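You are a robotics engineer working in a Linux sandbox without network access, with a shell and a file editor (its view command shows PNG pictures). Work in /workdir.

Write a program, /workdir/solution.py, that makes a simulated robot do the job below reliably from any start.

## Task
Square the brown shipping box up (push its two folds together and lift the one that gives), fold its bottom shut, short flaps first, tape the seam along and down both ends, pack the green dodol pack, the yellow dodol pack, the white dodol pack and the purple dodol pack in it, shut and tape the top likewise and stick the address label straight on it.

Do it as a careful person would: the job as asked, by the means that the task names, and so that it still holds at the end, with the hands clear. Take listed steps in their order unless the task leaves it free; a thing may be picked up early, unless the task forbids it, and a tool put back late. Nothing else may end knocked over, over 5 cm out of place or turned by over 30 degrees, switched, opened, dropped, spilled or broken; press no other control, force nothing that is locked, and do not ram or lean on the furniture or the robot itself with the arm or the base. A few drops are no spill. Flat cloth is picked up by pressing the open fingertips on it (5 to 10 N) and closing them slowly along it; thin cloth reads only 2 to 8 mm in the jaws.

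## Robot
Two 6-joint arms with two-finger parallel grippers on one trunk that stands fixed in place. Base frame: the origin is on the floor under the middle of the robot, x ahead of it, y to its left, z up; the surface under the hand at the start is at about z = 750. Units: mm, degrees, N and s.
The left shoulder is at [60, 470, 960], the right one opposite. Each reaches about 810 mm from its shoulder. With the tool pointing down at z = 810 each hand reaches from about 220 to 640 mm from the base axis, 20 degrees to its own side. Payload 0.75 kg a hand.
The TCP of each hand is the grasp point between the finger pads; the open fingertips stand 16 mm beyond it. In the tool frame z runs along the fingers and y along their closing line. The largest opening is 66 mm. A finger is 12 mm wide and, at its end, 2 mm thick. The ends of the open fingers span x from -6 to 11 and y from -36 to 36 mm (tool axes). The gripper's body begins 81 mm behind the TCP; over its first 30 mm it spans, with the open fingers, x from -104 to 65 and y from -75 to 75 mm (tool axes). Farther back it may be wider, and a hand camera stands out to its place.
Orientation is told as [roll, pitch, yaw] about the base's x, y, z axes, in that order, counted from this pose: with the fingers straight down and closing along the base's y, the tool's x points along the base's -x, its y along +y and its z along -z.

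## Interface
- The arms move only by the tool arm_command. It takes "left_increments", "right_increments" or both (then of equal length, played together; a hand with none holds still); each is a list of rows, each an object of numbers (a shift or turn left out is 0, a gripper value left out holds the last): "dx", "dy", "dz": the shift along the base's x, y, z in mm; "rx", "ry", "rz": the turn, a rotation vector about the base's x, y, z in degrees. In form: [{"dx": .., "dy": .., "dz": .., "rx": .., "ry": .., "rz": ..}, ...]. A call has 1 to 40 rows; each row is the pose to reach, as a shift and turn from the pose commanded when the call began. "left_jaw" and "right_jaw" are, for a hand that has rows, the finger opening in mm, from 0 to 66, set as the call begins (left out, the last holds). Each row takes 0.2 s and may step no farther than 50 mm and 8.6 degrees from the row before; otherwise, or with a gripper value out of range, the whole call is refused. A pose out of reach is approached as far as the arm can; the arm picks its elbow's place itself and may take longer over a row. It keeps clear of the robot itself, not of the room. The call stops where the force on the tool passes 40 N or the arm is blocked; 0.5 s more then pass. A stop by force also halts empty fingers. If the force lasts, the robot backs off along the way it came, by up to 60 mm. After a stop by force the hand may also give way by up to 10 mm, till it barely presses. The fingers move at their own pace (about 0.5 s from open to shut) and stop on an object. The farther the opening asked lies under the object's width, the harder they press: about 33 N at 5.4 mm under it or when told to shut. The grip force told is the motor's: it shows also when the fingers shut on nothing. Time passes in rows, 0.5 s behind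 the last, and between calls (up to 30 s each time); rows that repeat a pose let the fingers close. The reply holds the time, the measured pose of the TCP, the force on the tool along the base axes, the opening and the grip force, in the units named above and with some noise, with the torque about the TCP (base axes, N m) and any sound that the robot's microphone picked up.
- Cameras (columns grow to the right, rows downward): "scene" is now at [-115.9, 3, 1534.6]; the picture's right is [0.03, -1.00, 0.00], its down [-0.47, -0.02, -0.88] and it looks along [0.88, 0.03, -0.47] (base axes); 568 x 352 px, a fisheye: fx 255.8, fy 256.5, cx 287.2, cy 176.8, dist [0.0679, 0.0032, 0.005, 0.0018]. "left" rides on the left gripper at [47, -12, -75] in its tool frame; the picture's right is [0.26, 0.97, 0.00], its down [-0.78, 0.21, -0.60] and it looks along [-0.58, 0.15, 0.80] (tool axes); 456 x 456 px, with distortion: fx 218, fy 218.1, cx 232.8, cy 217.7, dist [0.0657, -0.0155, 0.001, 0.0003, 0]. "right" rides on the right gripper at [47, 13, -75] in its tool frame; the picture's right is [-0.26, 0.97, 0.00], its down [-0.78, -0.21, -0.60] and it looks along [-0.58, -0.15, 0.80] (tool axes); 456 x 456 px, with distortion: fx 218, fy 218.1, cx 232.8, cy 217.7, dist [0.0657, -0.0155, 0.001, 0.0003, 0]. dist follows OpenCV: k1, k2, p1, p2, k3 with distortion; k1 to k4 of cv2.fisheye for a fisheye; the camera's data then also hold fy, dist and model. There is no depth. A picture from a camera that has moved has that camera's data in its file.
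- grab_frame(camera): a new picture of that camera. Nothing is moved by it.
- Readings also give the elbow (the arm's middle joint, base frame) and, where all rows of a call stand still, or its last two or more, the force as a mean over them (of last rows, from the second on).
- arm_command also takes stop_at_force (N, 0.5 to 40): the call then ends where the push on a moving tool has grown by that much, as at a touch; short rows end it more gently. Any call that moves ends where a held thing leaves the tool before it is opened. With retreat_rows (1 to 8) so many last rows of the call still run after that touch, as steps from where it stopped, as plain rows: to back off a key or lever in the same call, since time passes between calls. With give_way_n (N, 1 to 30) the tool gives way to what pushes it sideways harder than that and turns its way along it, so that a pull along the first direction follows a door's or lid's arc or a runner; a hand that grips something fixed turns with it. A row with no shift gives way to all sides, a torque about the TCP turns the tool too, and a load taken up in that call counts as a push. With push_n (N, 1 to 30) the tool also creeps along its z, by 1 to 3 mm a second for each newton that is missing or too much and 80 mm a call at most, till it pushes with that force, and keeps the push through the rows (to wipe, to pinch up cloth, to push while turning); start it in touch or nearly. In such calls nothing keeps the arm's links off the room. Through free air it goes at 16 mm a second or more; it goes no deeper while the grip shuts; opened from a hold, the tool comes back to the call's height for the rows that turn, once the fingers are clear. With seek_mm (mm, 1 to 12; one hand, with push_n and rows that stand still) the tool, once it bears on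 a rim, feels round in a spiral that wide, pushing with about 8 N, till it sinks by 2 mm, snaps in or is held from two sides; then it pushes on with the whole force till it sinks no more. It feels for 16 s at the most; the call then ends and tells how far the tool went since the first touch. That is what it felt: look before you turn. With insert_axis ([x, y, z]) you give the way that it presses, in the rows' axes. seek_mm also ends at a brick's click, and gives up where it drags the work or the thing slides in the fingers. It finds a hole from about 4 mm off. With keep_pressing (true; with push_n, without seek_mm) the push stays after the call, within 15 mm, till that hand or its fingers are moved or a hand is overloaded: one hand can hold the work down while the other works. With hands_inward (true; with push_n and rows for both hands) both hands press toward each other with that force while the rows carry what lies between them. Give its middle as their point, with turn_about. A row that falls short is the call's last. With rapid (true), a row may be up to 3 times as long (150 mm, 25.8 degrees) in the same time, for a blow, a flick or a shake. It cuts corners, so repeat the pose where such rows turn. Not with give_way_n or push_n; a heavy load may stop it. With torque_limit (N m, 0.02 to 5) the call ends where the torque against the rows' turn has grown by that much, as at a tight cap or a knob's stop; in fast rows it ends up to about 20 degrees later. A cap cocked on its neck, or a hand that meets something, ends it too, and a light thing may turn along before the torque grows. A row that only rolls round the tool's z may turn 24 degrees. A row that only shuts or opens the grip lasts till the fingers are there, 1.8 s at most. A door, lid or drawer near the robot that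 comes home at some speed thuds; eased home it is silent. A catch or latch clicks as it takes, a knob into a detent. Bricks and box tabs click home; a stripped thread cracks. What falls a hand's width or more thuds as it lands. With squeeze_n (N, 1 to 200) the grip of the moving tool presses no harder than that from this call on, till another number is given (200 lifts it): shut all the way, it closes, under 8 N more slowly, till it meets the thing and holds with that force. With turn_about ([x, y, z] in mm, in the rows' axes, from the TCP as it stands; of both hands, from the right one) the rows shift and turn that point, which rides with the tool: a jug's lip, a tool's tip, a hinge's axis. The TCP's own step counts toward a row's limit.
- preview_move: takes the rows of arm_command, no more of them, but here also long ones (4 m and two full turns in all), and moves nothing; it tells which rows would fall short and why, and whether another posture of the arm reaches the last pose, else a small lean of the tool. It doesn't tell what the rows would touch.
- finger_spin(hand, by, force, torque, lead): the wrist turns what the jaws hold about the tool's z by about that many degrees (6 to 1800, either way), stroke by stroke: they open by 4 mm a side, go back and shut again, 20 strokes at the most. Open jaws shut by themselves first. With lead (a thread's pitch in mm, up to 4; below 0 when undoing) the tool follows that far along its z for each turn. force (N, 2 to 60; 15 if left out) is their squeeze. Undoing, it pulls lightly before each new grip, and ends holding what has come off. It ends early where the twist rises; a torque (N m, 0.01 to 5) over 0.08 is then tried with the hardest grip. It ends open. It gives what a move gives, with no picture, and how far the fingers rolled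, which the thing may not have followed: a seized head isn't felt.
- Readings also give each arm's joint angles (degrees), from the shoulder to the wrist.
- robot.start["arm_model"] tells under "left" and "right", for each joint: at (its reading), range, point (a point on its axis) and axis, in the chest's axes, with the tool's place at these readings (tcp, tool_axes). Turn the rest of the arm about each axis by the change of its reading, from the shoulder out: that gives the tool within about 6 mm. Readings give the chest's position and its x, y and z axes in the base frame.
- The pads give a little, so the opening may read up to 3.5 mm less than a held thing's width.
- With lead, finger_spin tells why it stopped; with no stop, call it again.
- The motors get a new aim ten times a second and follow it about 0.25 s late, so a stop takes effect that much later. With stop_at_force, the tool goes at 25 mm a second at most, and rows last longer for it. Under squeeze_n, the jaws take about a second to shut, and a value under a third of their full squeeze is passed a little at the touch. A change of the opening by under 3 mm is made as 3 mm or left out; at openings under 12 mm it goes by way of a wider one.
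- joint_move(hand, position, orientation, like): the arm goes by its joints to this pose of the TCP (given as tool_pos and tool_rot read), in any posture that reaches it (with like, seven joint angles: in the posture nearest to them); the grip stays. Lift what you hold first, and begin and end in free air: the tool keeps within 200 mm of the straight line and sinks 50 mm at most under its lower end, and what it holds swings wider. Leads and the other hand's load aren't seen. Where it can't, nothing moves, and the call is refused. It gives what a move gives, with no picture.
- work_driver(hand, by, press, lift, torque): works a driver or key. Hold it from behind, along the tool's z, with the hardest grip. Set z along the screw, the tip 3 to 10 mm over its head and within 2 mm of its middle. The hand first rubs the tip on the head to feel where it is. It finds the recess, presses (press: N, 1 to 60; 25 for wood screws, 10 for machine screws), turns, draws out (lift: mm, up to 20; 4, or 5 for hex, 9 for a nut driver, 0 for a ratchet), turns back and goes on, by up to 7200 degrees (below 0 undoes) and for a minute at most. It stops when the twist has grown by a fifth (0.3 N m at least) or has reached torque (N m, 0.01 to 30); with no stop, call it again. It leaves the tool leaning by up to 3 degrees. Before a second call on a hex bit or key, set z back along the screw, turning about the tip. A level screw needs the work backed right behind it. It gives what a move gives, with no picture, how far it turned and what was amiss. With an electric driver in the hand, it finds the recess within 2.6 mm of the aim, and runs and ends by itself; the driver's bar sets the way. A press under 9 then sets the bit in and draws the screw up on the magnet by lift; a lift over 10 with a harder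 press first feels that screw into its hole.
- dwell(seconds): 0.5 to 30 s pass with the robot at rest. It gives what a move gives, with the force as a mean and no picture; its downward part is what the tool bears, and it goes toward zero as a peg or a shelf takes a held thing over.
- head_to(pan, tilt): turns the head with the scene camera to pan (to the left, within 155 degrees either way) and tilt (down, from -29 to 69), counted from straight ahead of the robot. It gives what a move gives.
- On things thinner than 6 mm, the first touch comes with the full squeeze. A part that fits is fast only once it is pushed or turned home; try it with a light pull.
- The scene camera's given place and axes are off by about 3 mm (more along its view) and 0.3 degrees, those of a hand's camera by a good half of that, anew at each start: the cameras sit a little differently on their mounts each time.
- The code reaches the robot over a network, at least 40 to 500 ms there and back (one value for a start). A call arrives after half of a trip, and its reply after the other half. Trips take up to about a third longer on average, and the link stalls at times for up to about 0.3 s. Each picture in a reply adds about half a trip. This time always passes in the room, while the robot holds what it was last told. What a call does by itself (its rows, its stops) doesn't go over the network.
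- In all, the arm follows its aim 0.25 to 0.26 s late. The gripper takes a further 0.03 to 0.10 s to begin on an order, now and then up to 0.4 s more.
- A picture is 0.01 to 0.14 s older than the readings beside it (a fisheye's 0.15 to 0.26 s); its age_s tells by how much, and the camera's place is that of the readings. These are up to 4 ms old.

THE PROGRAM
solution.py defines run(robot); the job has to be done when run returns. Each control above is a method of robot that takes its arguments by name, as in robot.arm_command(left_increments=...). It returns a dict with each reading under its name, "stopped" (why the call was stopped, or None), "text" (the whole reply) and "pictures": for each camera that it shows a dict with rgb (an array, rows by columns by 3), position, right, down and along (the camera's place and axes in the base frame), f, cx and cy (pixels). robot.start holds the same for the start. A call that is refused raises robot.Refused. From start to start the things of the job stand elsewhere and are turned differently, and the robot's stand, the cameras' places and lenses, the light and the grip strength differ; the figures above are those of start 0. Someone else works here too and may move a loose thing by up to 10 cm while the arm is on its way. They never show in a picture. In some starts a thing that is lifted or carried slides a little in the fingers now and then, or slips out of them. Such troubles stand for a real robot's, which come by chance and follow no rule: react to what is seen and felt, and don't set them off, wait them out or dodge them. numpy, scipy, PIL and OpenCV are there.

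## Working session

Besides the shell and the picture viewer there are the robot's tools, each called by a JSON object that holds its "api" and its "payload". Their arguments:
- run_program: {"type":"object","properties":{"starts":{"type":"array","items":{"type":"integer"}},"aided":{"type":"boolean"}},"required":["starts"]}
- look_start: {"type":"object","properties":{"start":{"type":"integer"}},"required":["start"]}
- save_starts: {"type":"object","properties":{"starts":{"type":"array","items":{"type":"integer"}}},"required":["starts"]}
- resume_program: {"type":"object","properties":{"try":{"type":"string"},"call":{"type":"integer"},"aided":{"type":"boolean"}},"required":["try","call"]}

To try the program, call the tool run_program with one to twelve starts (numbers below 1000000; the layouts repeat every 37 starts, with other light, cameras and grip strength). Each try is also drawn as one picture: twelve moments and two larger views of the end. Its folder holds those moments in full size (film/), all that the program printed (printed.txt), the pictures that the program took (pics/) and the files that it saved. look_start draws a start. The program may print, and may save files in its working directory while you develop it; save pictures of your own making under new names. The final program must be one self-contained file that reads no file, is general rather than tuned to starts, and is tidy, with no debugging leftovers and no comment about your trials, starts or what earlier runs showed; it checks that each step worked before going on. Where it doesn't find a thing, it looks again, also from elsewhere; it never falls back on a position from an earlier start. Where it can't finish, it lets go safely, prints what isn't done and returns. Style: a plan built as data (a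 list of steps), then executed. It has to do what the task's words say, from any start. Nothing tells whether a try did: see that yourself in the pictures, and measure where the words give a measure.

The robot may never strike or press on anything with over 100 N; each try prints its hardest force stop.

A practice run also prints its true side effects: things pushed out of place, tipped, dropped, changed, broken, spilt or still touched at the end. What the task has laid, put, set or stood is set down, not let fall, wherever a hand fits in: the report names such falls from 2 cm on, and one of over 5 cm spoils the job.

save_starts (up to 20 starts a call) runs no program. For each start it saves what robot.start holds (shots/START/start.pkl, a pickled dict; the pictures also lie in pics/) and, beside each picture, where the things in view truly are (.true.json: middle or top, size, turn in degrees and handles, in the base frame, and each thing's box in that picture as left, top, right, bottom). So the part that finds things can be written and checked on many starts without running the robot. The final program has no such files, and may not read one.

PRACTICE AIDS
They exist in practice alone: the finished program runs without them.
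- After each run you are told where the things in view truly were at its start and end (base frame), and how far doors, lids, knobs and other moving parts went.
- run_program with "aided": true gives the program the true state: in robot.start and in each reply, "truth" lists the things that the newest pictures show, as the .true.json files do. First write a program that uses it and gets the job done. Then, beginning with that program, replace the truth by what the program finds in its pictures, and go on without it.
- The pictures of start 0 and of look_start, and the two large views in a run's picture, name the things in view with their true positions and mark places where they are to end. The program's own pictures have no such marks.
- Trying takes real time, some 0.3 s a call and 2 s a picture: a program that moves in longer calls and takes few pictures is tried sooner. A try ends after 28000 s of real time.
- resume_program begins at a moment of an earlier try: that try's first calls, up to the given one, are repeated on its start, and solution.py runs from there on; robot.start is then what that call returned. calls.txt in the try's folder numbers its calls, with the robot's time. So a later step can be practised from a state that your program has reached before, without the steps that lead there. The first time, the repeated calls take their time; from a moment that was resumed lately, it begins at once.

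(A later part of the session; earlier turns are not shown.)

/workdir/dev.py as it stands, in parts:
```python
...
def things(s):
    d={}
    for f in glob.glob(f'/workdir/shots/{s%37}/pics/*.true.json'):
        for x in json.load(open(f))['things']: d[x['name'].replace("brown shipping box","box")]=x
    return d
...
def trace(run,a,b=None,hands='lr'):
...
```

```bash
cd /workdir; cat prog/80_steps.py
```

```text
# ---------------------------------------------------------------- the steps

def take_pack(world, name, hand, grasp):
    world.rest(OTHER[hand])
    paths = world.reach(name, lambda _: taking_pack(world.places[name], grasp), {hand: PACK_OPENING})
    world.play(paths, "come", "grasp", step=12)
    if not 43 < world.grip(hand, 0, squeeze=12) < 51:
        raise Failed(f"the {name} pack is not square between the fingers")
    world[hand].hold(name, inv(grasp))
    world.play(paths, "lift", step=12)


def release_pack(world, paths):
    (hand,) = paths
    if not 43 < world[hand].opening < 51:
        raise Failed(f"the {world[hand].holds} pack has slipped")
    world.play(paths, "come", "enter", step=15)
    world.play(paths, "put", step=5)
    world.grip(hand, 62)
    world[hand].hold(None)
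    world.play(paths, "leave", step=20)


def put_pack(world, hand, place):
    name = world[hand].holds
    paths = {hand: world.approach(hand, putting_pack(place, inv(world[hand].in_hand)), but=name)[0]}
    world.places[name] = place
    release_pack(world, paths)
    world.find(name, world.look(hand))


def slide(world, name, goal):
    """Draws the box or a pack over the bench."""
    def paths_for(_):
        if name != "box":
            return sliding(world.places[name], goal, [PACK_SIZE * UP], 8)
        if world.box.stance == "lying":
            return sliding(world.box.place, goal, [(x, 0, 11) for x in (-50, 50, -120, 120)], 11)
        return sliding(world.box.place, goal, [(0, -20, world.box.lid[2, 3] - BENCH_Z)], 16)

    opening = WIDE_OPEN if name == "box" else 15.0
    hand = world.handy(paths_for(None), opening, name)
    world.rest(OTHER[hand])
    paths = world.reach(name, paths_for, {hand: opening})
    world.play(paths, "come")
    world.play(paths, "press", "draw", step=6, turn=2)
    world.play(paths, "leave", step=10)
    if name == "box":
        world.box.place = goal
        world.rest(hand)
        world.find_box()
    else:
        world.places[name] = goal
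        world.find(name, world.look(hand))


def put_aside(world, names=PACK_COLOURS):
    """Takes packs from the bench to their waiting places."""
    grasps = [pack_grasp(tilt, ahead) for ahead in (0, -18, 18) for tilt in (10, 25, 40)]
    for _ in range(9):
        names = [name for name in names if world.places[name][2, 3] < DECK_Z - 1]
        if not names:
            return world.rest(*SIDE)
        move = plan_taking(world, names, grasps, lambda hand, grasp: putting_pack(waiting_place(world, hand), grasp))
        if move:
            take_pack(world, *move)
            put_pack(world, move[1], waiting_place(world, move[1]))
        else:
            name = min(names, key=lambda name: world.places[name][0, 3])
            slide(world, name, freer_place(world, name))
    raise Failed("the packs cannot be put aside")


def turn_box(world, goal):
    """Brings the open box to a place, unless it is there."""
    for _ in range(3):
        place = world.box.place
        if norm(place[:3, 3] - goal[:3, 3]) < 14 and abs(wrap(yaw_of(place) - yaw_of(goal), 180)) < 6:
            return
        paths = world.reach("box", lambda _: turning(world.box, goal), {"right": PINCH_OPENING})
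        carry_box(world, paths, world.box.but(place=goal))
    raise Failed("the box does not stay where it is put")


def carry_box(world, paths, result):
    """Carries the box by one flap."""
    world.box_may_be = [world.box, result]
    world.play(paths, "come", "grasp", step=12)
    if not 0.5 < world.grip("right", 0) < 8:
        raise Failed("the flap is not between the fingers")
    world.play(paths, "lift", step=8)
    world.play(paths, "carry", step=15, turn=5)
    world.play(paths, "put", step=6)
    world.box = result
    world.grip("right", PINCH_OPENING)
    world.play(paths, "leave", step=15)
    world.find_box(world.look("scene"))


def square_up(world):
    for _ in range(4):
        start, shift = plan_squaring(world)
        if np.allclose(start, world.box.place):
            break
        slide(world, "box", start)
    paths = world.reach("box", lambda hand: squaring(world.box, shift, hand), SQUARING_OPENINGS)
    place = world.box.place @ pose(None, -shift * X)
    world.box_may_be = [Box("lying", place, square) for square in (90, 72, 52, 28, 2)]
    world.play(paths, "come")
    world.play(paths, "grip", step=5)
    world.play(paths, "lift", step=10)
    world.play(paths, "overbend", step=8)
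    world.wait(20)
    world.play(paths, "ease", step=10)
    world.play(paths, "leave", step=12)
    world.box = Box("lying", place)
    world.rest(*SIDE)
    world.find_box(like=world.box_may_be)
    if not 78 < world.box.square < 102:
        raise Failed("the box is not square")


def stand_up(world):
    goal = crosswise(world.station)
    if world.box.stance == "lying":
        paths = world.reach("box", lambda _: standing_up(world.box, goal), {"right": PINCH_OPENING})
        carry_box(world, paths, Box("bottom up", goal, world.box.square))


def fold_short_flaps(world):
    turn_box(world, crosswise(world.station))
    paths = world.reach("box", lambda hand: overbending(world.box, hand), BOTH_OPEN)
    world.play(paths, "come")
    world.play(paths, "fold", step=8)
    world.expect(SIDE, 12, "the short flaps do not go down")
    world.wait(25)
    world.play(paths, "leave", step=12)
    world.box.flaps[[NEAR, FAR]] = 92
    world.find_box(world.look("scene"))


def straddle(world, paths):
    """With both long flaps down under the two hands, the left one takes them over."""
    left, right = ({hand: paths[hand]} for hand in SIDE)
    world.expect(SIDE, 16, "the long flaps do not go down")
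    world.box.flaps[:] = 90
    world.play(right, "hold", step=5, turn=3)
    world.wait(15)
    world["left"].tip = vec(11, 34, 16)
    world.play(left, "swing", step=4, turn=3)
    world["left"].tip = vec(11, 0, 16)
    world.play(left, "hold", step=4, turn=3)
    world.play(right, "leave", step=12)


def shut_bottom(world):
    turn_box(world, world.station)
    paths = world.reach("box", lambda hand: shutting_long(world.box, hand), BOTH_OPEN)
    world.play(paths, "come")
    world.play(paths, "fold", step=8)
    straddle(world, paths)


def shut_top(world):
    short = world.reach("box", lambda hand: shutting_short(world.box, hand), SHORT_OPENINGS)
    left, right = ({hand: short[hand]} for hand in SIDE)
    world.play(short, "come")
    world.play(short, "fold", step=8)
    world.expect(SIDE, 16, "the short flaps do not go down")
    world.play(right, "span", "press", step=4)
    world.play(left, "leave", step=12)
    world.box.flaps[[NEAR, FAR]] = 90
    paths = {}
    for hand in SIDE:
        paths.update(world.reach("box", lambda _: shutting_long(world.box, hand), {hand: WIDE_OPEN}))
        world.play({hand: paths[hand]}, "come")
        world.play({hand: paths[hand]}, "fold", step=8)
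        if hand == "left":
            world.box.flaps[LEFT] = 90
            world.play(right, "leave", step=12)
    straddle(world, paths)


def take_gun(world):
    arm = world["right"]
    paths = world.reach("gun", lambda _: taking_gun(world.places["gun"]), {"right": GUN_OPENING})
    world.play(paths, "come", "grasp", step=10)
    if not 18 < world.grip("right", 0) < 26:
        raise Failed("the gun's handle is not between the fingers")
    arm.hold("gun", inv(GUN_GRASP))
    world.play(paths, "lift", step=8)


def put_gun_back(world):
    arm = world["right"]
    paths = {"right": world.approach("right", putting_gun(world.places["gun"], arm.in_hand), but="gun")[0]}
    world.play(paths, "come", "lower", step=12)
    world.play(paths, "put", step=4)
    world.grip("right", GUN_OPENING)
    arm.hold(None)
    world.play(paths, "leave", step=12)
    world.find("gun", world.look("right"))


def tape(world):
    """Tapes the seam while the left hand holds the flaps down."""
    arm = world["right"]

    def look_again():
        views = [world.look("scene"), world.look("right")]
        world.find_in_hand("right", *views)
        arm.tip = apply(arm.in_hand, ROLLER)
        return {"left": holding_seam(world.box)}, {"right": taping(world.box, arm.in_hand)}

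    take_gun(world)
    world.find_box(world.look("scene"))
    world.approach("right", [taping(world.box, arm.in_hand)])
    left, right = look_again()
    world.play(right, "come", step=20, turn=5)
    world.play(right, "up", "begin", step=5, turn=3)
    world.play(left, "leave", step=12)
    world.play(right, "along", step=5, turn=3)
    world.play(left, "steady", step=8)
    world.play(right, "down", "cut", step=4, turn=3)
    world.play(right, "leave", step=15)
    world.play(left, "free", step=15)
    put_gun_back(world)
    world.rest(*SIDE)
    world.find_box()


def turn_over(world):
    if world.box.stance == "upright":
        return
    goal = landing(world.station)
    world.box_may_be = [world.box, Box("upright", goal)]
    paths = world.reach("box", lambda hand: flipping(world.box, goal, hand), BOTH_OPEN)
    world.play(paths, "come", step=20)
    world.play(paths, "clasp", step=4)
    world.play(paths, "lift", step=10)
    world.play(paths, "rise", step=15, turn=4)
    world.play(paths, "roll", turn=5)
    world.play(paths, "lower", step=15, turn=4)
    world.play(paths, "put", step=5)
    world.box = Box("upright", goal)
    world.play(paths, "leave", step=10)
    world.find_box(world.look("scene"))


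def open_wide(world):
    turn_box(world, world.station)
    paths = world.reach("box", lambda hand: flaring(world.box, hand), BOTH_OPEN)
    world.play(paths, "come", "enter", step=15)
    world.play(paths, "bend", step=6)
    world.wait(8)
    world.play(paths, "leave", step=12)
    world.box.flaps = FLARED.copy()
    world.rest(*SIDE)
    world.find_box()


def pack(world, name):
    def plan():
        return plan_taking(world, [name], [pack_grasp(*SLOTS[name][2:])], lambda _, grasp: packing(world.box, name, grasp))

    if not plan():
        put_aside(world, [name])
    if not (move := plan()):
        raise Failed(f"no hand can bring the {name} pack into the box")
    hand = move[1]
    take_pack(world, *move)
    paths = world.reach("box", lambda _: packing(world.box, name, inv(world[hand].in_hand)), {hand: None})
    del world.places[name]
    release_pack(world, paths)


def stick_label(world):
    world.rest(*SIDE)
    view = world.look("scene")
    world.find_box(view)
    world.find("feeder", view)
    place, hand, grasp = plan_labelling(world)
    if place is not world.box.place:
        slide(world, "box", place)
        place, hand, grasp = plan_labelling(world)
    arm, helper = world[hand], OTHER[hand]

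    paths = world.reach("feeder", lambda _: [taking_label(world.places["feeder"], grasp)], {hand: LABEL_OPENING})
    world.play(paths, "come", "grasp", step=8)
    world.grip(hand, 0)
    arm.hold("label", inv(grasp) @ LABEL_DROOP)
    world.shapes["feeder"] = FEEDER
    world.play(paths, "peel", step=5, turn=3)

    world.approach(hand, [laying_label(world.box, grasp)])
    world.go_to(helper, world.viewpoint(helper, apply(arm.T, TIP + 30 * UP), 230))
    views = world.look("scene"), world.look(helper)
    world.find_box(*views)
    world.find_in_hand(hand, *views)
    laying = {hand: laying_label(world.box, LABEL_DROOP @ inv(arm.in_hand))}
    world.play(laying, "come", step=10)
    world.play(laying, "lay", step=4)
    arm.hold(None)
    pressing = {helper: world.approach(helper, dabbing(world.box, LABEL_DABS), DAB_OPENING, also=arm.solids().grown(6))[0]}
    world.play(pressing, "come", "press", step=5)
    world.play(laying, "ease", jaws={hand: 12}, hold=3)
    world.play(laying, "leave", step=3)
    world.play(laying, "away", step=15)
    world.rest(hand)
    world.play(pressing, "dab", step=6)
    world.play(pressing, "leave", step=15)
    world.go_to(helper, world.viewpoint(helper, world.box.lid[:3, 3], 260))
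    world.look(helper)
    world.rest(helper)


def put_down(world, hand):
    """Empties a hand: what it still holds goes back; what it has lost is sought below it."""
    arm, name = world[hand], world[hand].holds
    if name in GRIP_WIDTHS and abs(arm.opening - GRIP_WIDTHS[name]) < 5:
        return put_gun_back(world) if name == "gun" else put_pack(world, hand, waiting_place(world, hand))
    if name in GRIP_WIDTHS:
        x, y = arm.held.at(arm.T).middles[0, :2]
        world.places[name] = level(x, y, DECK_Z if x < GROUNDS[DECK_Z][2] else BENCH_Z, 0)
    arm.hold(None)
    if arm.opening < WIDE_OPEN - 4:
        world.grip(hand, min(max(arm.opening + 15, PINCH_OPENING), WIDE_OPEN))


def let_go(world):
    """Frees the hands and takes them out of the way."""
    for hand in SIDE:
        world.swing(hand, world[hand].q)
    for hand in sorted(SIDE, key=lambda h: not world[h].holds):
        put_down(world, hand)
        world.rest(hand)


def take_stock(world):
    """After a mishap: looks where the things are and what has become of the box."""
    let_go(world)
    if world.station is not None:
        view = world.look("scene")
        world.find_box(view, like=[world.box] + world.box_may_be)
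        for name in list(world.places):
            world.find(name, view)
```

```bash
cd /workdir; cat bd.sh dev.py ed.py; cat dry.py; ls runs | tail -12; ls exp; cat exp/e4.py exp/e8.py exp/e13.py
```

```text
#!/bin/bash
# dev build: bd.sh FIRST UPTO [run whose state FIRST is loaded] [extra file]
cd /workdir
{ cat prog/[0-8]*.py prog/90_*.py prog/95_debug.py prog/96_devrun.py
  echo; echo "FIRST, UPTO, VERBOSE, TRIES = $1, $2, ${V:-1}, ${T:-2}"
  if [ -n "$3" ] && [ "$3" != - ]; then printf 'STATE = "/workdir/runs/%s/state%02d.pkl"\n' $3 ${S:-$1}; else echo "STATE = None"; fi
  [ -n "$4" ] && cat $4; } > solution.py
python3 -m py_compile solution.py && echo built
import pickle, json, os, sys, glob, time
for _f in sorted(glob.glob('/workdir/prog/[0-8]*.py')): exec(compile(open(_f).read(), _f, 'exec'))
np.set_printoptions(precision=1, suppress=True, linewidth=200)
def things(s):
    d={}
    for f in glob.glob(f'/workdir/shots/{s%37}/pics/*.true.json'):
        for x in json.load(open(f))['things']: d[x['name'].replace("brown shipping box","box")]=x
    return d
def load_png(f):
    j=json.load(open(f[:-4]+'.json')); j['rgb']=cv2.imread(f)[:,:,::-1].copy(); return View(j)
FLAT=np.column_stack([X,UP,-Y])
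def flat_from_truth(t):
    """level pose of the middle of the flat box; x points from fold A to fold C"""
    yaw=t['box inside']['yaw']; R=rot(UP,yaw); P=[]
    S=box_solids(2,OPEN,OPEN)
    for w,n in enumerate(('front','right','back','left')):
        for i,k in ((w,'box %s wall'%n if w else 'box'),(4+w,'box %s bottom flap'%n),(8+w,'box %s top flap'%n)):
            if k in t: m=S.middles[i]; P.append(np.array(t[k]['centre'])-R@vec(-m[0],m[2],0))
    return level(*np.mean(P,0)[:2],750,yaw)
GUNS={0:(547,-539,17),2:(459,-599,10),6:(530,-559,-2),9:(546,-585,18),19:(512,-501,-8),28:(488,-488,12),32:(459,-448,10),36:(519,-615,11),26:(459,-498,10)}
def layout(s):
    t=things(s); out={'flat':flat_from_truth(t)}
    for c in PACK_COLOURS:
        x=t.get(c+' dodol pack')
        if x: out[c]=level(*x['centre'][:2],750,x['yaw'])
    x=t.get('address label')
    if x: out['feeder']=level(*x['centre'][:2],825,x['yaw']+90)@inv(LABEL_ON_FEEDER)
    if s%37 in GUNS: g=GUNS[s%37]; out['gun']=level(g[0],g[1],750,g[2])
    return out
def rest_view(s): return load_png(sorted(glob.glob(f'/workdir/runs/058_start{s}/pics/*scene.png'))[-1])
RESTS=(0,2,6,9,14,16,19,20,23,28,32,36)
def ids(v,S):
    h,w=v.rgb.shape[:2]; px=np.stack(np.meshgrid(np.arange(w),np.arange(h)),-1).reshape(-1,2)
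    c=v.project(S.points(60)); keep=((px>c.min(0)-3)&(px<c.max(0)+3)).all(1)
    out=np.full(len(px),-1)
    if keep.any():
        d=S.hits(v.T[:3,3],v.rays(px[keep])); out[keep]=np.where(np.isfinite(d.min(1)),d.argmin(1),-1)
    return out.reshape(h,w)
def draw(v,S,others=NOTHING,s=3,im=None,col=(0,255,0)):
    if im is None: im=cv2.resize(np.clip(v.rgb/v.gains,0,255).astype(np.uint8)[:,:,::-1],None,fx=s,fy=s,interpolation=cv2.INTER_CUBIC)
    for p in outline(v,S,others)[2]: cv2.circle(im,tuple(np.round((p+0.5)*s-0.5).astype(int).tolist()),1 if s>2 else 0,col,-1)
    return im
FLATBOX=box_solids(2,OPEN,OPEN).at(pose(np.column_stack([-X,UP,Y]),(0,0,0)))
FLATBOX=FLATBOX.at(pose(None,(0,0,6.3)))
def tile(ims,cols,f='/workdir/v/a.png'):
    H=max(i.shape[0] for i in ims);W=max(i.shape[1] for i in ims)
    ims=[cv2.copyMakeBorder(i,0,H-i.shape[0],0,W-i.shape[1],0) for i in ims]
    while len(ims)%cols: ims.append(np.zeros_like(ims[0]))
    cv2.imwrite(f,np.vstack([np.hstack(ims[i:i+cols]) for i in range(0,len(ims),cols)]))
def pack_solids(c): return SHAPES.get(c,SHAPES['white'])
exec(compile(open('/workdir/prog/95_debug.py').read(),'95_debug.py','exec'))
def records(run):
    out=[]
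    with open(f'/workdir/runs/{run}/record.pkl','rb') as f:
        while True:
            try: out.append(pickle.load(f))
            except EOFError: break
    return out
def decoded(r): return dict(r,pictures={c:dict(p,rgb=cv2.imdecode(p['rgb'],1)) for c,p in r.get('pictures',{}).items()})
class Replay:
    class Refused(Exception): pass
    def __init__(s,run,at=0): s.log=records(run); s.i=at+1; s.start=decoded(s.log[at][2])
    def __getattr__(s,name):
        def call(**a):
            n,_,r=s.log[s.i]; s.i+=1
            assert n==name,(s.i,n,name)
            if 'refused' in r: raise s.Refused(r['refused'])
            return decoded(r)
        return call
OFFLINE=True
def seen(run,state=None):
    """a world and all the views of a record, each with the truth known by then"""
    log=records(run); R=Replay(run); TRUTH.clear(); w=World(Recorder(R)); views=[]
    if state is not None: load_state(w,f'/workdir/runs/{run}/state%02d.pkl'%state)
    for i,(n,a,r) in enumerate(log[1:],1):
        R.i=i
        if 'refused' in r: continue
        if n=='grab_frame': v=w.look(a['camera']); v.call=i; v.truth=dict(TRUTH); v.opening={h:w[h].opening for h in SIDE}; v.tools={h:w[h].T for h in SIDE}; views.append(v)
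        else: w.call(n)
    return w,views
def why(hand,paths,k=None):
    c=Chain(hand)
    for p in (paths if isinstance(paths,list) else [paths])[:k]:
        print(len(c.courses(whole(p))),*['%s%s'%(n,[x.round().astype(int).tolist() for x in c.postures(pushing(leg[-1])[0])[:1]]) for n,leg in p.items()])
def hands_gap(TL,TR,ol=66,orr=66): return min(hand_solids(ol).at(TL).distance(apply(TR,hand_points(orr))).min(),hand_solids(orr).at(TR).distance(apply(TL,hand_points(ol))).min())
def top(w,*clouds,s=0.6):
    im=np.full((int(620*s),int(1300*s),3),255,np.uint8); P=lambda p:(int((520-p[1])*s),int((800-p[0])*s))
    for p in BENCH_MAP[::2,::2].reshape(-1,3)[w.bare[::2,::2].ravel()>0]: im[P(p)[1],P(p)[0]]=(255,200,150)
    for c,col in zip(clouds,((0,0,255),(0,160,0))):
        for p in c[c[:,2]<800]: cv2.circle(im,P(p),0,col,-1)
    for n,T in w.places.items():
        cv2.polylines(im,[cv2.convexHull(np.array([P(p) for p in w.shapes[n].at(T).points()]))],True,(0,0,0),1); cv2.putText(im,n[0],P(T[:3,3]),0,0.4,(0,0,0))
    cv2.polylines(im,[cv2.convexHull(np.array([P(p) for p in w.box.solids().points()]))],True,(0,100,180),2)
    cv2.rectangle(im,(0,0),im.shape[1::-1],(0,0,0)); return im
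def trace(run,a,b=None,hands='lr'):
    log=records(run)
    for i in range(a,min(b or 9999,len(log))):
        n,g,r=log[i]
        if n=='grab_frame': print(i,'pic',g['camera']); continue
        if 'refused' in r: print(i,n,'REFUSED',r['refused'][:200]); continue
        s=' | '.join('%s %s F%s j%.1f'%(h[0],np.round(r[h+'_tool_pos']).astype(int),np.round(r[h+'_wrist_force']).astype(int),r[h+'_gripper_width']) for h in SIDE if h[0] in hands)
        extra=[l for l in r['text'].split('\n') if 'heard' in l or 'reach' in l or 'stopped' in l]
        print(i,n[:5],'t%.0f'%r['time_s'],s,*extra)
def pics(run,*calls,cols=3,s=1.0,f='/workdir/v/a.png'):
    log=records(run); ims=[]
    for i in calls:
        n,g,r=log[i]; c=g['camera']; im=cv2.imdecode(r['pictures'][c]['rgb'],1)[:,:,::-1]
        if c!='scene': im=im[::-1,::-1]
        im=cv2.resize(np.ascontiguousarray(im),None,fx=s,fy=s,interpolation=cv2.INTER_CUBIC); cv2.putText(im,'%d %s'%(i,c),(4,16),0,0.55,(0,0,255),2); ims.append(im)
    tile(ims,cols,f)
def world_at(run,state,call,log=None):
    log=log or records(run); w=World(Recorder(Replay(run))); load_state(w,f'/workdir/runs/{run}/state%02d.pkl'%state)
    r=[x[2] for x in log[:call+1] if 'left_tool_pos' in x[2]][-1]
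    for a in w.arms.values(): a.read(r)
    return w
import re
def sub(f,a,b,n=1):
    f=[x for x in __import__('glob').glob('/workdir/prog/%s*'%f)][0]
    s=open(f).read(); assert s.count(a)>=1,(f,a); open(f,'w').write(s.replace(a,b) if n==0 else s.replace(a,b,n))
def fn(f,name,text):
    """replaces a top-level function or a method (with its indentation) by text"""
    f=[x for x in __import__('glob').glob('/workdir/prog/%s*'%f)][0]
    s=open(f).read(); m=re.search(r'^( *)def %s\(.*?\n(?=\n*(?:^\1\S|^\S|\Z))(?<!,\n)'%name,s,re.M|re.S); assert m,(f,name)
    rest=s[m.end():]
    open(f,'w').write(s[:m.start()]+(text.strip('\n')+'\n'+rest if text.strip() else rest.lstrip('\n')))
#!/usr/bin/env python3
# dry.py STARTS...: runs the plan on a purely kinematic robot; things are where the program takes them to be
import sys; sys.path.insert(0,'/workdir')
import warnings; warnings.simplefilter("ignore")
import dev
from dev import *
exec(compile(open('/workdir/prog/90_run.py').read(),'90_run.py','exec'),vars(dev))
class Fake:
    class Refused(Exception): pass
    def __init__(s,n):
        r=pickle.load(open('/workdir/shots/%d/start.pkl'%n,'rb'))
        s.state=dict(r,stopped=None,text=''); s.start=dict(s.state); s.calls=0
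        A={h:Arm(h,r) for h in SIDE}; s.C={h:Chain(h) for h in SIDE}
        s.T={h:A[h].read_T for h in SIDE}; s.q={h:A[h].read_q for h in SIDE}; s.world=None
    def out(s,dt):
        s.state['time_s']+=dt; s.calls+=1
        for h in SIDE:
            q=s.world[h].aim_q; T=s.C[h].tool(q)
            s.state[h+'_tool_pos']=list(T[:3,3]); s.state[h+'_tool_rot']=list(Rotation.from_matrix(T[:3,:3]@TOOL_DOWN).as_euler('xyz',degrees=True)); s.state[h+'_joint angles']=list(np.insert(q,2,0))
        return dict(s.state)
    def arm_command(s,**a):
        for h in SIDE:
            if h+'_jaw' in a:
                f=sys._getframe(4).f_code.co_name
                s.state[h+'_gripper_width']=a[h+'_jaw'] or {'take_pack':47.4,'take_gun':21.7,'carry_box':3}.get(f,0)
        return s.out(0.7+0.2*max(len(a.get(h+'_increments',[])) for h in SIDE))
    def joint_move(s,**a): return s.out(2)
    def head_to(s,**a): return s.out(1)
    def dwell(s,seconds): return s.out(seconds)
class Blind(World):
    def look(s,c): return None
    def find(s,name,*v): return s.places[name]
    def find_box(s,*v,like=()):
        if like: s.box=like[0]
        return s.box
    def find_in_hand(s,*a): pass
def table(n):
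    L=layout(n); t=things(n)
    f=L['feeder'][:3,3]; ys=[L[c][1,3] for c in PACK_COLOURS]
    return TABLES.get(n%37,(230 if L['flat'][0,3]<465 else 278, max(ys)+50))
TABLES=json.load(open('/workdir/tables.json')) if os.path.exists('/workdir/tables.json') else {}
TABLES={int(k):v for k,v in TABLES.items()}
def world_for(n,seed=None):
    L=layout(n); near,left=table(n)[:2]
    if 'gun' not in L: g=table(n)[2:]; L['gun']=level(g[0],g[1],750,g[2])
    f=Fake(n%37); w=Blind(f); f.world=w
    for h in SIDE: w.swing(h,REST)
    w.box=Box('lying',L.pop('flat'),2.0); w.places=L; w.near_edge=near
    x,y=BENCH_MAP[...,0],BENCH_MAP[...,1]; g=L['gun']
    bare=np.uint8((x>near)&(y<left)&(y>g[1,3]-(70))&(x<near+440))
    w.bare=cv2.distanceTransform(bare,cv2.DIST_L2,5)*MAP_PITCH
    w.walls=STAND+block("wall",(near+BENCH_DEPTH,-1500,700),(1200,900,1100))
    return w
if __name__=='__main__':
    log=[]
    def wrapf(name,fmt):
        g=getattr(dev,name)
        def h(*a,**k): log.append(fmt(*a,**k)); return g(*a,**k)
        setattr(dev,name,h)
    P=lambda T:'%.0f,%.0f,%.0f'%(T[0,3],T[1,3],yaw_of(T))
    wrapf('put_pack',lambda w,h,p:'%s:%s>%s'%(h[0],w[h].holds[0],P(p)))
    pl=dev.plan_labelling
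    def pl2(w): r=pl(w); log.append('label %s %.0f %+.0f'%(r[1],atan(r[2][1,2],r[2][0,2]),r[2][2,1])); return r
    dev.plan_labelling=pl2
    wrapf('slide',lambda w,n,g:'slide %s %s>%s'%(n,P(w.places.get(n,w.box.place)),P(g)))
    args=sys.argv[1:]; upto=None
    if args[0].startswith('-'): upto=int(args.pop(0)[1:])
    for n in (range(37) if args==['all'] else map(int,args)):
        w=world_for(n); log.clear(); t=time.time()
        for i,(name,*acts) in list(enumerate(dev.PLAN))[1:upto]:
            try: [a(w) for a in acts if a is not dev.calibrate]
            except Failed as e: log.append('FAILED %s: %s'%(name,e)); break
            if i==1: log.append('st %.0f,%.0f'%tuple(w.station[:2,3]))
            if i==3: log.append('sq '+P(w.box.place))
        print(n,*log,'t%.0f cpu%.0f'%(w.reply['time_s'],time.time()-t),flush=True)
058_start6
058_start9
059_start20
059_start23
059_start36
059_start6
060_start26
061_start20
062_start19
062_start20
063_start19
063_start20
c1.py
c2.py
c3.py
c4.py
c5.py
c6.py
c7.py
cal.py
cal2.py
colours.py
e1.py
e10.py
e11.py
e12.py
e13.py
e14.py
e15.py
e16.py
e17.py
e18.py
e19.py
e2.py
e20.py
e21.py
e22.py
e23.py
e24.py
e25.py
e26.py
e27.py
e28.py
e29.py
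e3.py
e30.py
e31.py
e32.py
e33.py
e34.py
e35.py
e36.py
e37.py
e38.py
e39.py
e4.py
e40.py
e41.py
e42.py
e43.py
e44.py
e45.py
e46.py
e47.py
e5.py
e6.py
e7.py
e8.py
e9.py
find1.py
fit_lag.py
layouts.py
p1.py
p2.py
p3.py
p4.py
p5.py
p6.py
q1.py
s1.py
s2.py
t1.py
t2.py
tables.py
x1.py

def run(robot):
    b = begin(robot)
    b.call("head_to", pan=-12, tilt=52)
    x0, yA, yB, yC = 440, 13, -207, -367
    L = lambda y, z: down((x0, y, z), -90, 35)
    Rr = lambda y, z, t=35: down((x0, y, z), 90, t)
    tipoff = lambda T: shifted(T, -16 * T[:3, 2])
    b.go({"left": [tipoff(L(yA + 20, 850))], "right": [tipoff(Rr(yC - 22, 850))]}); show(b, "a")
    b.go({"left": [tipoff(L(yA + 20, 780))], "right": [tipoff(Rr(yC - 22, 780))]}); show(b, "b")
    b.settle("left", "right"); show(b, "b2")
    snap(b, "left", "l0"); snap(b, "right", "r0")
    b.go({"left": [tipoff(L(yA + 18, 756))], "right": [tipoff(Rr(yC - 20, 756))]}, step=10); show(b, "c")
    b.settle("left", "right"); show(b, "c2")
    snap(b, "left", "l1"); snap(b, "right", "r1")
    b.go({"left": [tipoff(L(yA + 4, 756))], "right": [tipoff(Rr(yC + 2, 756))]}, step=5); show(b, "d")
    boxtruth(snap(b, "scene", "s0").reply)
    snap(b, "left", "l2"); snap(b, "right", "r2")
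    a0 = 2
    for k, a1 in enumerate((8, 16, 30, 60, 90, 100)):
        path = [tipoff(Rr(yB - 150 * math.cos(math.radians(a)), 751 + 150 * math.sin(math.radians(a)), 35 + a * 0.3)) for a in np.linspace(a0, a1, 5)[1:]]
        b.go({"right": path}, step=10); show(b, "e%d" % a1)
        boxtruth(snap(b, "scene", "s%d" % (k + 1)).reply)
        a0 = a1
    snap(b, "left", "l3"); snap(b, "right", "r3")
    b.go({"right": [shifted(b["right"].aim, (0, -120, 0))]}, step=10)
    boxtruth(snap(b, "scene", "s7").reply)
    b.call("dwell", seconds=10)
    boxtruth(snap(b, "scene", "s8").reply)

def run(robot):
    b = begin(robot)
    b.call("head_to", pan=-12, tilt=52)
    x0, yB = 440, -207
    PL, PR = vec(3, -3, 12), vec(12, 0, 12)
    def hands(theta, alpha, pre, shift=0, lift=0):
        k = min(theta / 70, 1)
        a, be = math.radians(alpha), math.radians(theta - alpha)
        out = 3 * k - pre
        A = vec(x0, yB - shift + 220 * math.cos(a), 754.5 + 220 * math.sin(a))
        C = vec(x0, yB - shift - 160 * math.cos(be), 756 + 160 * math.sin(be))
        d = unit(A - C)
        RL = tool_axes(lean(-90, 30 + 15 * k), (0, 1, 0))
        RR = tool_axes(lean(90, 10 - 13 * k), (1, 0, 0))
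        if RR[1, 0] < 0: RR = RR @ rot(UP, 180)
        return touching(RL, A + d * out + UP * lift, PL), touching(RR, C - d * out + UP * lift, PR)
    def go(states, **kw):
        p = [hands(*s) for s in states]
        return b.go({"left": [x[0] for x in p], "right": [x[1] for x in p]}, **kw)
    def rep(tag):
        A, C = apply(b["left"].T, PL), apply(b["right"].T, PR)
        d = np.linalg.norm(A - C)
        print(tag, "A", A, "C", C, "theta %.0f" % math.degrees(math.acos(np.clip(((d - 5) ** 2 - 220 ** 2 - 160 ** 2) / 2 / 220 / 160, -1, 1))), b["left"].force, b["right"].force)
        boxtruth(snap(b, "scene", "s_" + tag).reply)
    go([(2, 0, -12, 0, 120), (2, 0, -12, 0, 15)], jaws={"left": 0, "right": 66})
    b.settle("left", "right")
    go([(2, 0, -12, 0, 0)], step=6); show(b, "down")
    go([(2, 0, 7, 0, 0)], step=5); rep("in")
    last = 2
    for th in (12, 30, 60, 90, 112):
        go([(t, 0.22 * t, 7, max(0, t - 12) * 0.9) for t in np.linspace(last, th, 5)[1:]], step=12); rep("t%d" % th)
        last = th
    snap(b, "left", "l0"); snap(b, "right", "r0")
    go([(100, 12, 4, 90), (92, 4, 0, 90)], step=8); rep("relax")
    go([(92, 2, -25, 90), (92, 2, -40, 90, 60)], step=8); rep("off")
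    b.call("dwell", seconds=20); rep("wait")

def run(robot):
    b = begin(robot)
    B = boxpose(snap(b, "scene", "s0").reply)
    def rep(tag, cam="scene"): show(b, tag); r = snap(b, cam, tag).reply; boxtruth(r); return boxpose(r)
    H = inv(B) @ b["right"].T
    def at(yaw, c): return pose(rot(UP, yaw) @ np.diag([1., -1, -1]), c) @ H
    b.move("right", shifted(b["right"].aim, (0, 0, 20)), at(-45, (410, -150, 899)), at(-90, (400, -120, 899)), at(-90, (390, -75, 899)), step=20)
    b.move("right", at(-90, (390, -75, 878)), step=6)
    b.grip("right", 40)
    b.move("right", shifted(b["right"].aim, (0, 0, 70)), jaw=40)
    B = rep("turned")
    c = B[:3, 3]; yaw = math.degrees(math.atan2(B[1, 0], B[0, 0])) + 90
    S = pose(rot(UP, yaw), (c[0], c[1], 923))
    def finger(h, a, r, tilt, off=3.5):
        s = SIDE[h]; a = math.radians(a)
        u, w = r * math.sin(a) - off * math.cos(a), r * math.cos(a) + off * math.sin(a)
        return S @ touching(tool_axes(lean(-90 * s, tilt), (1, 0, 0)), (0, s * (110 - u), w), (3.5, 0, 16))
    def both(a, off=3.5): return {h: finger(h, a, 58, np.interp(a, (0, 90, 130), (50, 25, 15)) if h == "left" else np.interp(a, (0, 90), (50, 10)), off + 5) for h in SIDE}
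    def go(*states, **kw): return b.go({h: [s[h] for s in states] for h in SIDE}, **kw)
    pre = both(0, 30)
    b.move("right", b["right"].aim, jaw=0); b.move("left", b["left"].aim, jaw=0)
    for h in SIDE:
        b.move(h, shifted(b[h].aim, (0, 0, 30)))
        b.swing(h, shifted(pre[h], (0, SIDE[h] * 30, 60)))
    go(pre); b.settle("left", "right")
    def off(tag):
        T = {h: b[h].aim for h in SIDE}
        go({h: shifted(T[h], (0, 0, 30)) for h in SIDE}, {h: shifted(pre[h], (0, 0, 50)) for h in SIDE}, step=15); rep(tag)
    go(*[both(a) for a in (0, 15, 30, 45)], step=10); rep("a45")
    go(*[both(a) for a in (60, 75, 90)], step=10); rep("a90")
    off("r90")
    go(*[both(a) for a in (30, 45, 60, 75, 90, 105, 120, 130)], step=12); rep("a130")
    b.call("dwell", seconds=15)
    off("r130")
```

```bash
cd /workdir; ls runs | head -30; for r in runs/00[5-9]*; do echo $r; head -c 300 $r/printed.txt; echo; done 2>/dev/null | head -60
```

```text
003_start3
004_start3
005_start3
006_start26
007_start26
008_start26
009_start26
010_start26
011_start26
012_start26
013_start26
014_start26
015_start26
016_start26
017_start26
018_start26
019_start26
020_start26
021_start26
022_start26
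023_start26
024_start26
025_start26
026_start26
027_start26
028_start26
029_start26
030_start26
031_start26
032_start26
runs/005_start3
b r t5.6 pos [ 553.4 -510.3  979.3] err [-3.6  2.7  4.3] [ 1.2  0.2 -0. ] F [-16.8   1.4  -4.4] w 66.0 q [-5.2 28.7 64.2  1.2 87.4 -5.2]
b r t7.4 pos [ 465.4 -533.   869. ] err [-1.6  0.  -6. ] [ 1.5  1.8 -0. ] F [12.4 -1.2 -2.1] w 66.0 q [ -9.4  20.1 100.4   1.4  61.5 -10.2]
b r t9.9 pos [ 655.4 -5
runs/006_start26
Traceback (most recent call last):
  File "solution.py", line 307, in run
    C = (
runs/007_start26

runs/008_start26
a l t7 [441.3  42.1 865.5] e [ 1.3 -0.1  2.4] 0.5 F [-11.   8.   1.] w 66.0
a r t7 [ 439.9 -397.8  863.9] e [-0.1  0.4  0.8] 0.2 F [-9.  1.  1.] w 66.0
b l t9 [441.8  43.9 793.6] e [1.8 1.8 0.5] 0.3 F [ 4. -2.  2.] w 66.0
b r t9 [ 440.3 -398.8  794.4] e [ 0.3 -0.6  1.2] 0.4 F [ 4. -1.  5.] w 65.7
b2
runs/009_start26
g r t20 [ 416.  -524.1  776. ] e [ 1.1 -0.1  1. ] 0.5 F [-8.  1.  2.] w 49.9
shut r t22 [ 414.4 -524.5  775.5] e [-0.5 -0.5  0.5] 0.5 F [-5.  1.  3.] w 21.7
32.9
 [('red tape gun', {'centre': [459.0, -500.0, 779.0], 'size': [307.0, 125.0, 58.0], 'yaw': 11.0, 'tilt': 0, 'foot_top_z': [750.0, 808.0], 
```

```bash
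cd /workdir; cut -c1-170 runs/008_start26/printed.txt | head -60; echo; cut -c1-200 runs/013_start26/printed.txt | head -30; python3 - <<'E'
from dev import *
t=things(20)
for k,x in t.items():
    if k.startswith('box') : print(k,{a:b for a,b in x.items() if a not in('name','box','picture_box')})
E
```

```text
a l t7 [441.3  42.1 865.5] e [ 1.3 -0.1  2.4] 0.5 F [-11.   8.   1.] w 66.0
a r t7 [ 439.9 -397.8  863.9] e [-0.1  0.4  0.8] 0.2 F [-9.  1.  1.] w 66.0
b l t9 [441.8  43.9 793.6] e [1.8 1.8 0.5] 0.3 F [ 4. -2.  2.] w 66.0
b r t9 [ 440.3 -398.8  794.4] e [ 0.3 -0.6  1.2] 0.4 F [ 4. -1.  5.] w 65.7
b2 l t13 [441.1  42.7 792.2] e [ 1.1  0.6 -0.9] 0.2 F [ 8. -7. -3.] w 66.0
b2 r t13 [ 440.3 -397.8  793.6] e [0.3 0.4 0.4] 0.6 F [1. 1. 6.] w 66.0
c l t16 [442.7  40.8 772.7] e [2.7 0.6 3.6] 0.3 F [-8.  8.  4.] w 66.0
c r t16 [ 442.8 -394.3  779.7] e [ 2.8  1.9 10.6] 2.5 F [-10.   0.  21.] w 65.1
stopped: stopped in row 1 (right hand): the force on the tool passed its limit at 40 N (the readings are from after the stop); the commanded pose is now the measured one
c2 l t21 [439.3  38.6 768.5] e [-0.2  0.3 -0.2] 0.2 F [ 3. -2. -2.] w 66.0
c2 r t21 [ 448.2 -394.7  779.1] e [1.  0.3 0.1] 0.4 F [-7.  1. 21.] w 65.4
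d l t24 [438.6  26.9 769.2] e [-1.4  0.8  0.1] 0.4 F [-12.  10.   5.] w 66.0
d r t24 [ 446.8 -372.4  772.8] e [6.8 1.8 3.7] 1.7 F [ 4.  2. 21.] w 66.0
 lw=2 rw=2 rtf=0 lbf=0 bw=178 ltf=0 rbf=0 btf=0 fbf=0 bbf=0
e8 l t27 [439.5  27.1 769.4] e [-0.5  1.   0.3] 0.3 F [-8. 10.  6.] w 66.0
e8 r t27 [ 436.5 -372.2  772.5] e [ -3.5  -7.  -12. ] 3.1 F [ 8. -5. -3.] w 66.0
 lw=2 rw=2 lbf=0 bw=178 rbf=0 ltf=0 rtf=0 fbf=0 bbf=0 ftf=0
e16 l t29 [440.   27.5 769.4] e [-0.   1.4  0.3] 0.2 F [-7. 10.  6.] w 66.0
e16 r t29 [ 431.4 -371.4  784.2] e [ -8.6 -10.  -20.4] 4.1 F [ 5. -6. -7.] w 66.0
 lw=2 rw=2 rbf=0 lbf=0 bw=178 ltf=0 rtf=0 bbf=0 fbf=0 ftf=0
e30 l t32 [443.1  30.9 769.3] e [3.1 4.7 0.2] 0.2 F [-5. 12. 11.] w 66.0
e30 r t32 [ 434.  -364.6  816.2] e [ -6.  -16.6 -21.3] 4.1 F [  1. -13.  -4.] w 66.0
 lw=19 rw=19 lbf=0 ltf=0 rbf=0 bw=160 rtf=0 bbf=0 fbf=0 ftf=0
e60 l t35 [444.   32.9 768.7] e [ 4.   6.7 -0.4] 0.5 F [-5. 16. 10.] w 66.0
e60 r t35 [ 447.1 -308.3  891.7] e [  7.1 -13.5   1.1] 4.2 F [ -9. -16.  16.] w 66.0
 box [443.0, -89.0, 752.0] yaw -91.0 tilt 0 lw=54 rw=54 lbf=0 ltf=0 rtf=0 bw=125 rbf=0 fbf=0 btf=0
stopped: stopped in row 8 (right hand): the force on the tool passed its limit at 40 N (the readings are from after the stop); the commanded pose is now the measured one
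e90 l t39 [441.4  30.4 768.8] e [ 1.4  4.3 -0.3] 0.8 F [-1. -2.  0.] w 66.0
e90 r t39 [ 446.5 -250.   891.1] e [ -0.4  -2.1 -13.2] 3.6 F [-1. -0.  4.] w 66.0
 rw=39 lw=39 rtf=0 bw=140 rbf=0 lbf=0 ltf=0 btf=0 bbf=0 fbf=0
e100 l t42 [444.6  33.2 768.9] e [ 4.6  7.  -0.2] 0.8 F [ 1. -1. -1.] w 66.0
e100 r t42 [ 439.9 -199.3  880.4] e [ -0.1  -3.8 -25.1] 4.8 F [-9. -4.  4.] w 66.0
 rw=33 lw=33 bw=147 rbf=0 rtf=0 lbf=0 ltf=0 bbf=0 btf=0 fbf=0
 box [442.0, -89.0, 769.0] yaw -93.0 tilt 9 rw=33 lw=33 rtf=0 bw=147 rbf=0 lbf=0 ltf=0 btf=0 bbf=0
 box [442.0, -89.0, 770.0] yaw -92.0 tilt 9 rw=33 lw=33 rtf=0 bw=147 lbf=0 rbf=0 ltf=0 btf=0 bbf=0

down l t14 [443.2  31.1 766.8] e [ 0.2 -2.6  3.7] 1.0 F [-4.  3.  5.] w 0.0
down r t14 [ 440.1 -392.7  772.9] e [0.1 0.1 1.3] 0.4 F [0. 0. 4.] w 66.0
in A [443.1   9.1 758.3] C [ 442.  -366.5  762.7] theta 26 [-13.1  18.4   7. ] [-10.4  -9.4   3.6]
 box [442.0, -100.0, 752.0] yaw -90.0 tilt 0 lw=2 bw=178 ltf=0 lbf=0 ftf=0 fbf=0 btf=0 bbf=0
t12 A [441.3  11.5 763.7] C [ 443.4 -363.3  786.1] theta 26 [10.9 -4.4 -6.6] [-2.8 -6.1 -7.4]
 box [442.0, -97.0, 763.0] yaw -90.0 tilt 3 lw=2 ltf=0 bw=178 lbf=0 ftf=0 fbf=0 btf=0 bbf=0
t30 A [446.9  -2.9 778.9] C [ 443.4 -375.   823.2] theta 27 [-3.  10.9 -6.2] [ -1.3 -10.3  -6.8]
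 box [446.0, -111.0, 785.0] yaw -91.0 tilt 6 lw=2 bw=178 ltf=0 lbf=0 ftf=0 fbf=0 btf=0 bbf=0
t60 A [448.8 -34.2 809.8] C [ 444.1 -365.4  877.5] theta 58 [-7.9 11.1  0.6] [-2.9 -3.7 -5.1]
 box [443.0, -148.0, 780.0] yaw -90.0 tilt 14 lw=63 ltf=0 lbf=0 bw=116 rbf=0 btf=0 bbf=0 ftf=0 fbf=0
t90 A [439.3 -73.2 832.7] C [ 441.5 -330.   910. ] theta 94 [-13.5  14.    1.6] [-1.4 -2.7 -6.4]
 box [439.0, -178.0, 791.0] yaw -91.0 tilt 20 lw=92 rw=92 ltf=0 lbf=0 bw=87 rbf=0 btf=0 bbf=0 ftf=0 fbf=0
t112 A [ 440.9 -100.   850. ] C [ 441.5 -301.8  918.1] theta 116 [-14.1  16.5   0.7] [-10.4  -6.4  -1.2]
 box [440.0, -201.0, 799.0] yaw -91.0 tilt 26 lw=115 rw=115 ltf=0 lbf=0 bw=65 rbf=0 btf=0 bbf=0 ftf=0 fbf=0
relax A [438.7 -74.9 770.8] C [ 441.5 -304.8  919.4] theta 91 [ 3.  -2.6  2.8] [ 2.   0.2 -5.1]
 box [438.0, -188.0, 759.0] yaw -90.0 tilt 3 lw=89 rw=89 ltf=0 lbf=0 bw=90 rtf=0 rbf=0 btf=0 bbf=0 fbf=0
off A [439.6 -43.  801.6] C [ 440.5 -332.1 1005.9] theta 47 [ 10.8 -10.9  -6.9] [-2.2 -0.3 -6.8]
 box [438.0, -186.0, 752.0] yaw -90.0 tilt 0 lw=54 ltf=0 lbf=0 bw=125 btf=0 bbf=0 fbf=0 rw=54 rtf=0 rbf=0
wait A [439.4 -42.1 805.7] C [ 441.4 -332.7 1012.2] theta 45 [ 3.4 -3.3 -3.4] [ 3.   1.  -0.4]
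 box [438.0, -186.0, 752.0] yaw -90.0 tilt 0 lw=54 ltf=0 lbf=0 bw=125 btf=0 bbf=0 fbf=0 rw=54 rtf=0 rbf=0
box {'centre': [432.0, -9.0, 752.0], 'size': [220.0, 96.0, 4.0], 'yaw': -85.0, 'tilt': 0, 'foot_top_z': [750.0, 753.0]}
box inside {'top': [390.0, -13.0, 833.0], 'size': [208.0, 148.0], 'yaw': -85.0}
box left bottom flap {'centre': [344.0, 14.0, 758.0], 'handles': [[314.0, -14.0, 759.0]], 'moves': 'turns', 'axis': [0.08, -1.0, 0.03], 'pivot': [385.0, 17.0, 758.0], 'now': 0.0, 'shut_open': [90.0, 0.0]}
box front bottom flap {'centre': [343.0, -16.0, 752.0], 'handles': [[308.0, 17.0, 752.0]], 'moves': 'turns', 'axis': [-0.08, 1.0, 0.0], 'pivot': [384.0, -13.0, 752.0], 'now': 0.0, 'shut_open': [90.0, 0.0]}
box left wall {'centre': [429.0, 21.0, 758.0], 'moves': 'turns', 'axis': [-1.0, -0.08, 0.0], 'pivot': [435.0, -59.0, 759.0], 'now': 2.0, 'shut_open': [90.0, 0.0]}
box back bottom flap {'centre': [356.0, -176.0, 761.0], 'handles': [[326.0, -214.0, 761.0]], 'moves': 'turns', 'axis': [0.08, -1.0, 0.0], 'pivot': [396.0, -172.0, 761.0], 'now': 0.0, 'shut_open': [90.0, 0.0]}
box back wall {'centre': [444.0, -169.0, 761.0], 'moves': 'turns', 'axis': [-1.0, -0.08, 0.0], 'pivot': [453.0, -278.0, 759.0], 'now': 178.0, 'shut_open': [90.0, 0.0]}
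box left top flap {'centre': [514.0, 27.0, 758.0], 'handles': [[546.0, 30.0, 758.0]], 'moves': 'turns', 'axis': [-0.08, 1.0, -0.03], 'pivot': [473.0, 24.0, 758.0], 'now': 0.0, 'shut_open': [90.0, 0.0]}
box front top flap {'centre': [520.0, -2.0, 752.0], 'handles': [[552.0, 0.0, 752.0]], 'moves': 'turns', 'axis': [0.08, -1.0, 0.0], 'pivot': [480.0, -5.0, 752.0], 'now': 0.0, 'shut_open': [90.0, 0.0]}
box back top flap {'centre': [533.0, -162.0, 761.0], 'handles': [[565.0, -159.0, 761.0]], 'moves': 'turns', 'axis': [-0.08, 1.0, 0.0], 'pivot': [492.0, -165.0, 761.0], 'now': 0.0, 'shut_open': [90.0, 0.0]}
```

```bash
cd /workdir; cat runs/063_start20/printed.txt | cut -c1-200 | tail -22; python3 -c "
from dev import *
trace('063_start20',122,140)"; sed -n 120,134p runs/063_start20/calls.txt | cut -c1-120
```

```text
0 find the things call 6 t 15 
    7 box l 437 -86 -85 sq 2 [0 0 0 0]
1 measure the arms' errors call 49 t 182 
2 put the packs aside call 97 t 303 
    100 box l 440 -85 -86 sq 2 [0 0 0 0] TRUE sq 2 [0 0 0 0] err -3.4 2.0 -0.1 yaw -0.2 tilt 0
    105 box l 400 -63 -87 sq 2 [0 0 0 0] TRUE sq 2 [0 0 0 0] err -3.4 0.8 -0.1 yaw -0.4 tilt 0
    108 box l 401 -62 -87 sq 2 [0 0 0 0] TRUE sq 2 [0 0 0 0] err -3.6 1.7 -0.1 yaw -0.4 tilt 0
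    114 box l 394 -46 -86 sq 2 [0 0 0 0] TRUE sq 2 [0 0 0 0] err -3.5 1.5 -0.1 yaw -0.2 tilt 0
    117 box l 394 -45 -86 sq 2 [0 0 0 0] TRUE sq 2 [0 0 0 0] err -4.5 1.8 -0.1 yaw -0.1 tilt 0
    122 box l 410 -29 -87 sq 2 [0 0 0 0] TRUE sq 2 [0 0 0 0] err -3.1 1.3 -0.1 yaw -0.2 tilt 0
    128 box l 410 -28 -87 sq 2 [0 0 0 0] TRUE sq 2 [0 0 0 0] err -4.1 1.3 -0.2 yaw -0.2 tilt 0
FAILED 133 a move was stopped: stopped in row 18 (right hand): the force on the tool passed its limit at 40 N (the readings are from after the stop); the commanded pose is now the measured one ['squar
    box l 410 -28 -87 sq 2 [0 0 0 0] TRUE sq 2 [ 1  0  0 -1] err -18.0 -16.0 -0.1 yaw -1.4 tilt 1
    142 box l 428 -42 -86 sq 2 [0 0 0 0]
    145 box l 428 -41 -86 sq 2 [0 0 0 0] TRUE sq 2 [ 1  0  0 -1] err -4.3 1.7 -0.1 yaw -0.3 tilt 0
    150 box l 407 -22 -86 sq 2 [0 0 0 0]
    156 box l 407 -22 -87 sq 2 [0 0 0 0] TRUE sq 2 [ 1  0  0 -1] err -3.3 1.8 -0.2 yaw -0.5 tilt 1
FAILED 161 a move was stopped: stopped in row 18 (right hand): the force on the tool passed its limit at 40 N (the readings are from after the stop); the commanded pose is now the measured one ['squar
    box l 407 -22 -87 sq 2 [0 0 0 0] TRUE sq 2 [0 0 0 0] err -34.1 -15.5 -0.1 yaw -1.8 tilt 2
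122 pic scene
123 arm_c t401 l [ 359  526 1170] F[ 3 -1  4] j0.0 | r [ 369 -525 1175] F[ 7 -1  4] j66.0
124 arm_c t408 l [400 176 823] F[3 0 4] j0.0 | r [ 369 -526 1176] F[6 0 3] j66.0
125 arm_c t415 l [398 176 822] F[0 0 4] j0.0 | r [ 422 -250  824] F[2 0 5] j66.0
126 pic left
127 pic right
128 pic scene
129 arm_c t418 l [398 175 779] F[ 2 -1  4] j0.0 | r [ 421 -249  779] F[3 0 5] j66.0
130 arm_c t420 l [399 159 763] F[-7  6  4] j0.0 | r [ 422 -238  766] F[ -8 -13  13] j66.0
131 arm_c t424 l [413 149 803] F[ 3 -2  0] j0.0 | r [ 438 -232  899] F[7 4 1] j66.0 stopped in row 18 (right hand): the force on the tool passed its limit at 40 N (the readings are from after the stop); the commanded pose is now the measured one
132 joint t425 l [412 149 803] F[ 0  1 -6] j0.0 | r [ 438 -232  899] F[7 3 1] j66.0
133 joint t426 l [413 149 803] F[ 0 -1 -6] j0.0 | r [ 437 -232  898] F[-4 -3  0] j66.0
134 pic scene
135 pic left
136 pic right
137 joint t427 l [413 148 804] F[ 3  0 -5] j0.0 | r [ 437 -232  898] F[-3 -3  1] j66.0
138 joint t428 l [413 148 804] F[ 3 -1 -6] j0.0 | r [ 437 -232  898] F[3 1 3] j66.0
139 arm_c t430 l [413 148 805] F[ 4 -2 -5] j40.0 | r [ 437 -232  898] F[2 1 3] j66.0
120 390.1 s arm_command
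121 398.6 s arm_command
122 398.7 s grab_frame
123 401.3 s arm_command
124 408.3 s arm_command
125 415.0 s arm_command
126 415.1 s grab_frame
127 415.4 s grab_frame
128 415.6 s grab_frame
129 417.7 s arm_command
130 419.9 s arm_command
131 424.1 s arm_command
132 425.0 s joint_move
133 425.9 s joint_move
134 426.0 s grab_frame
```

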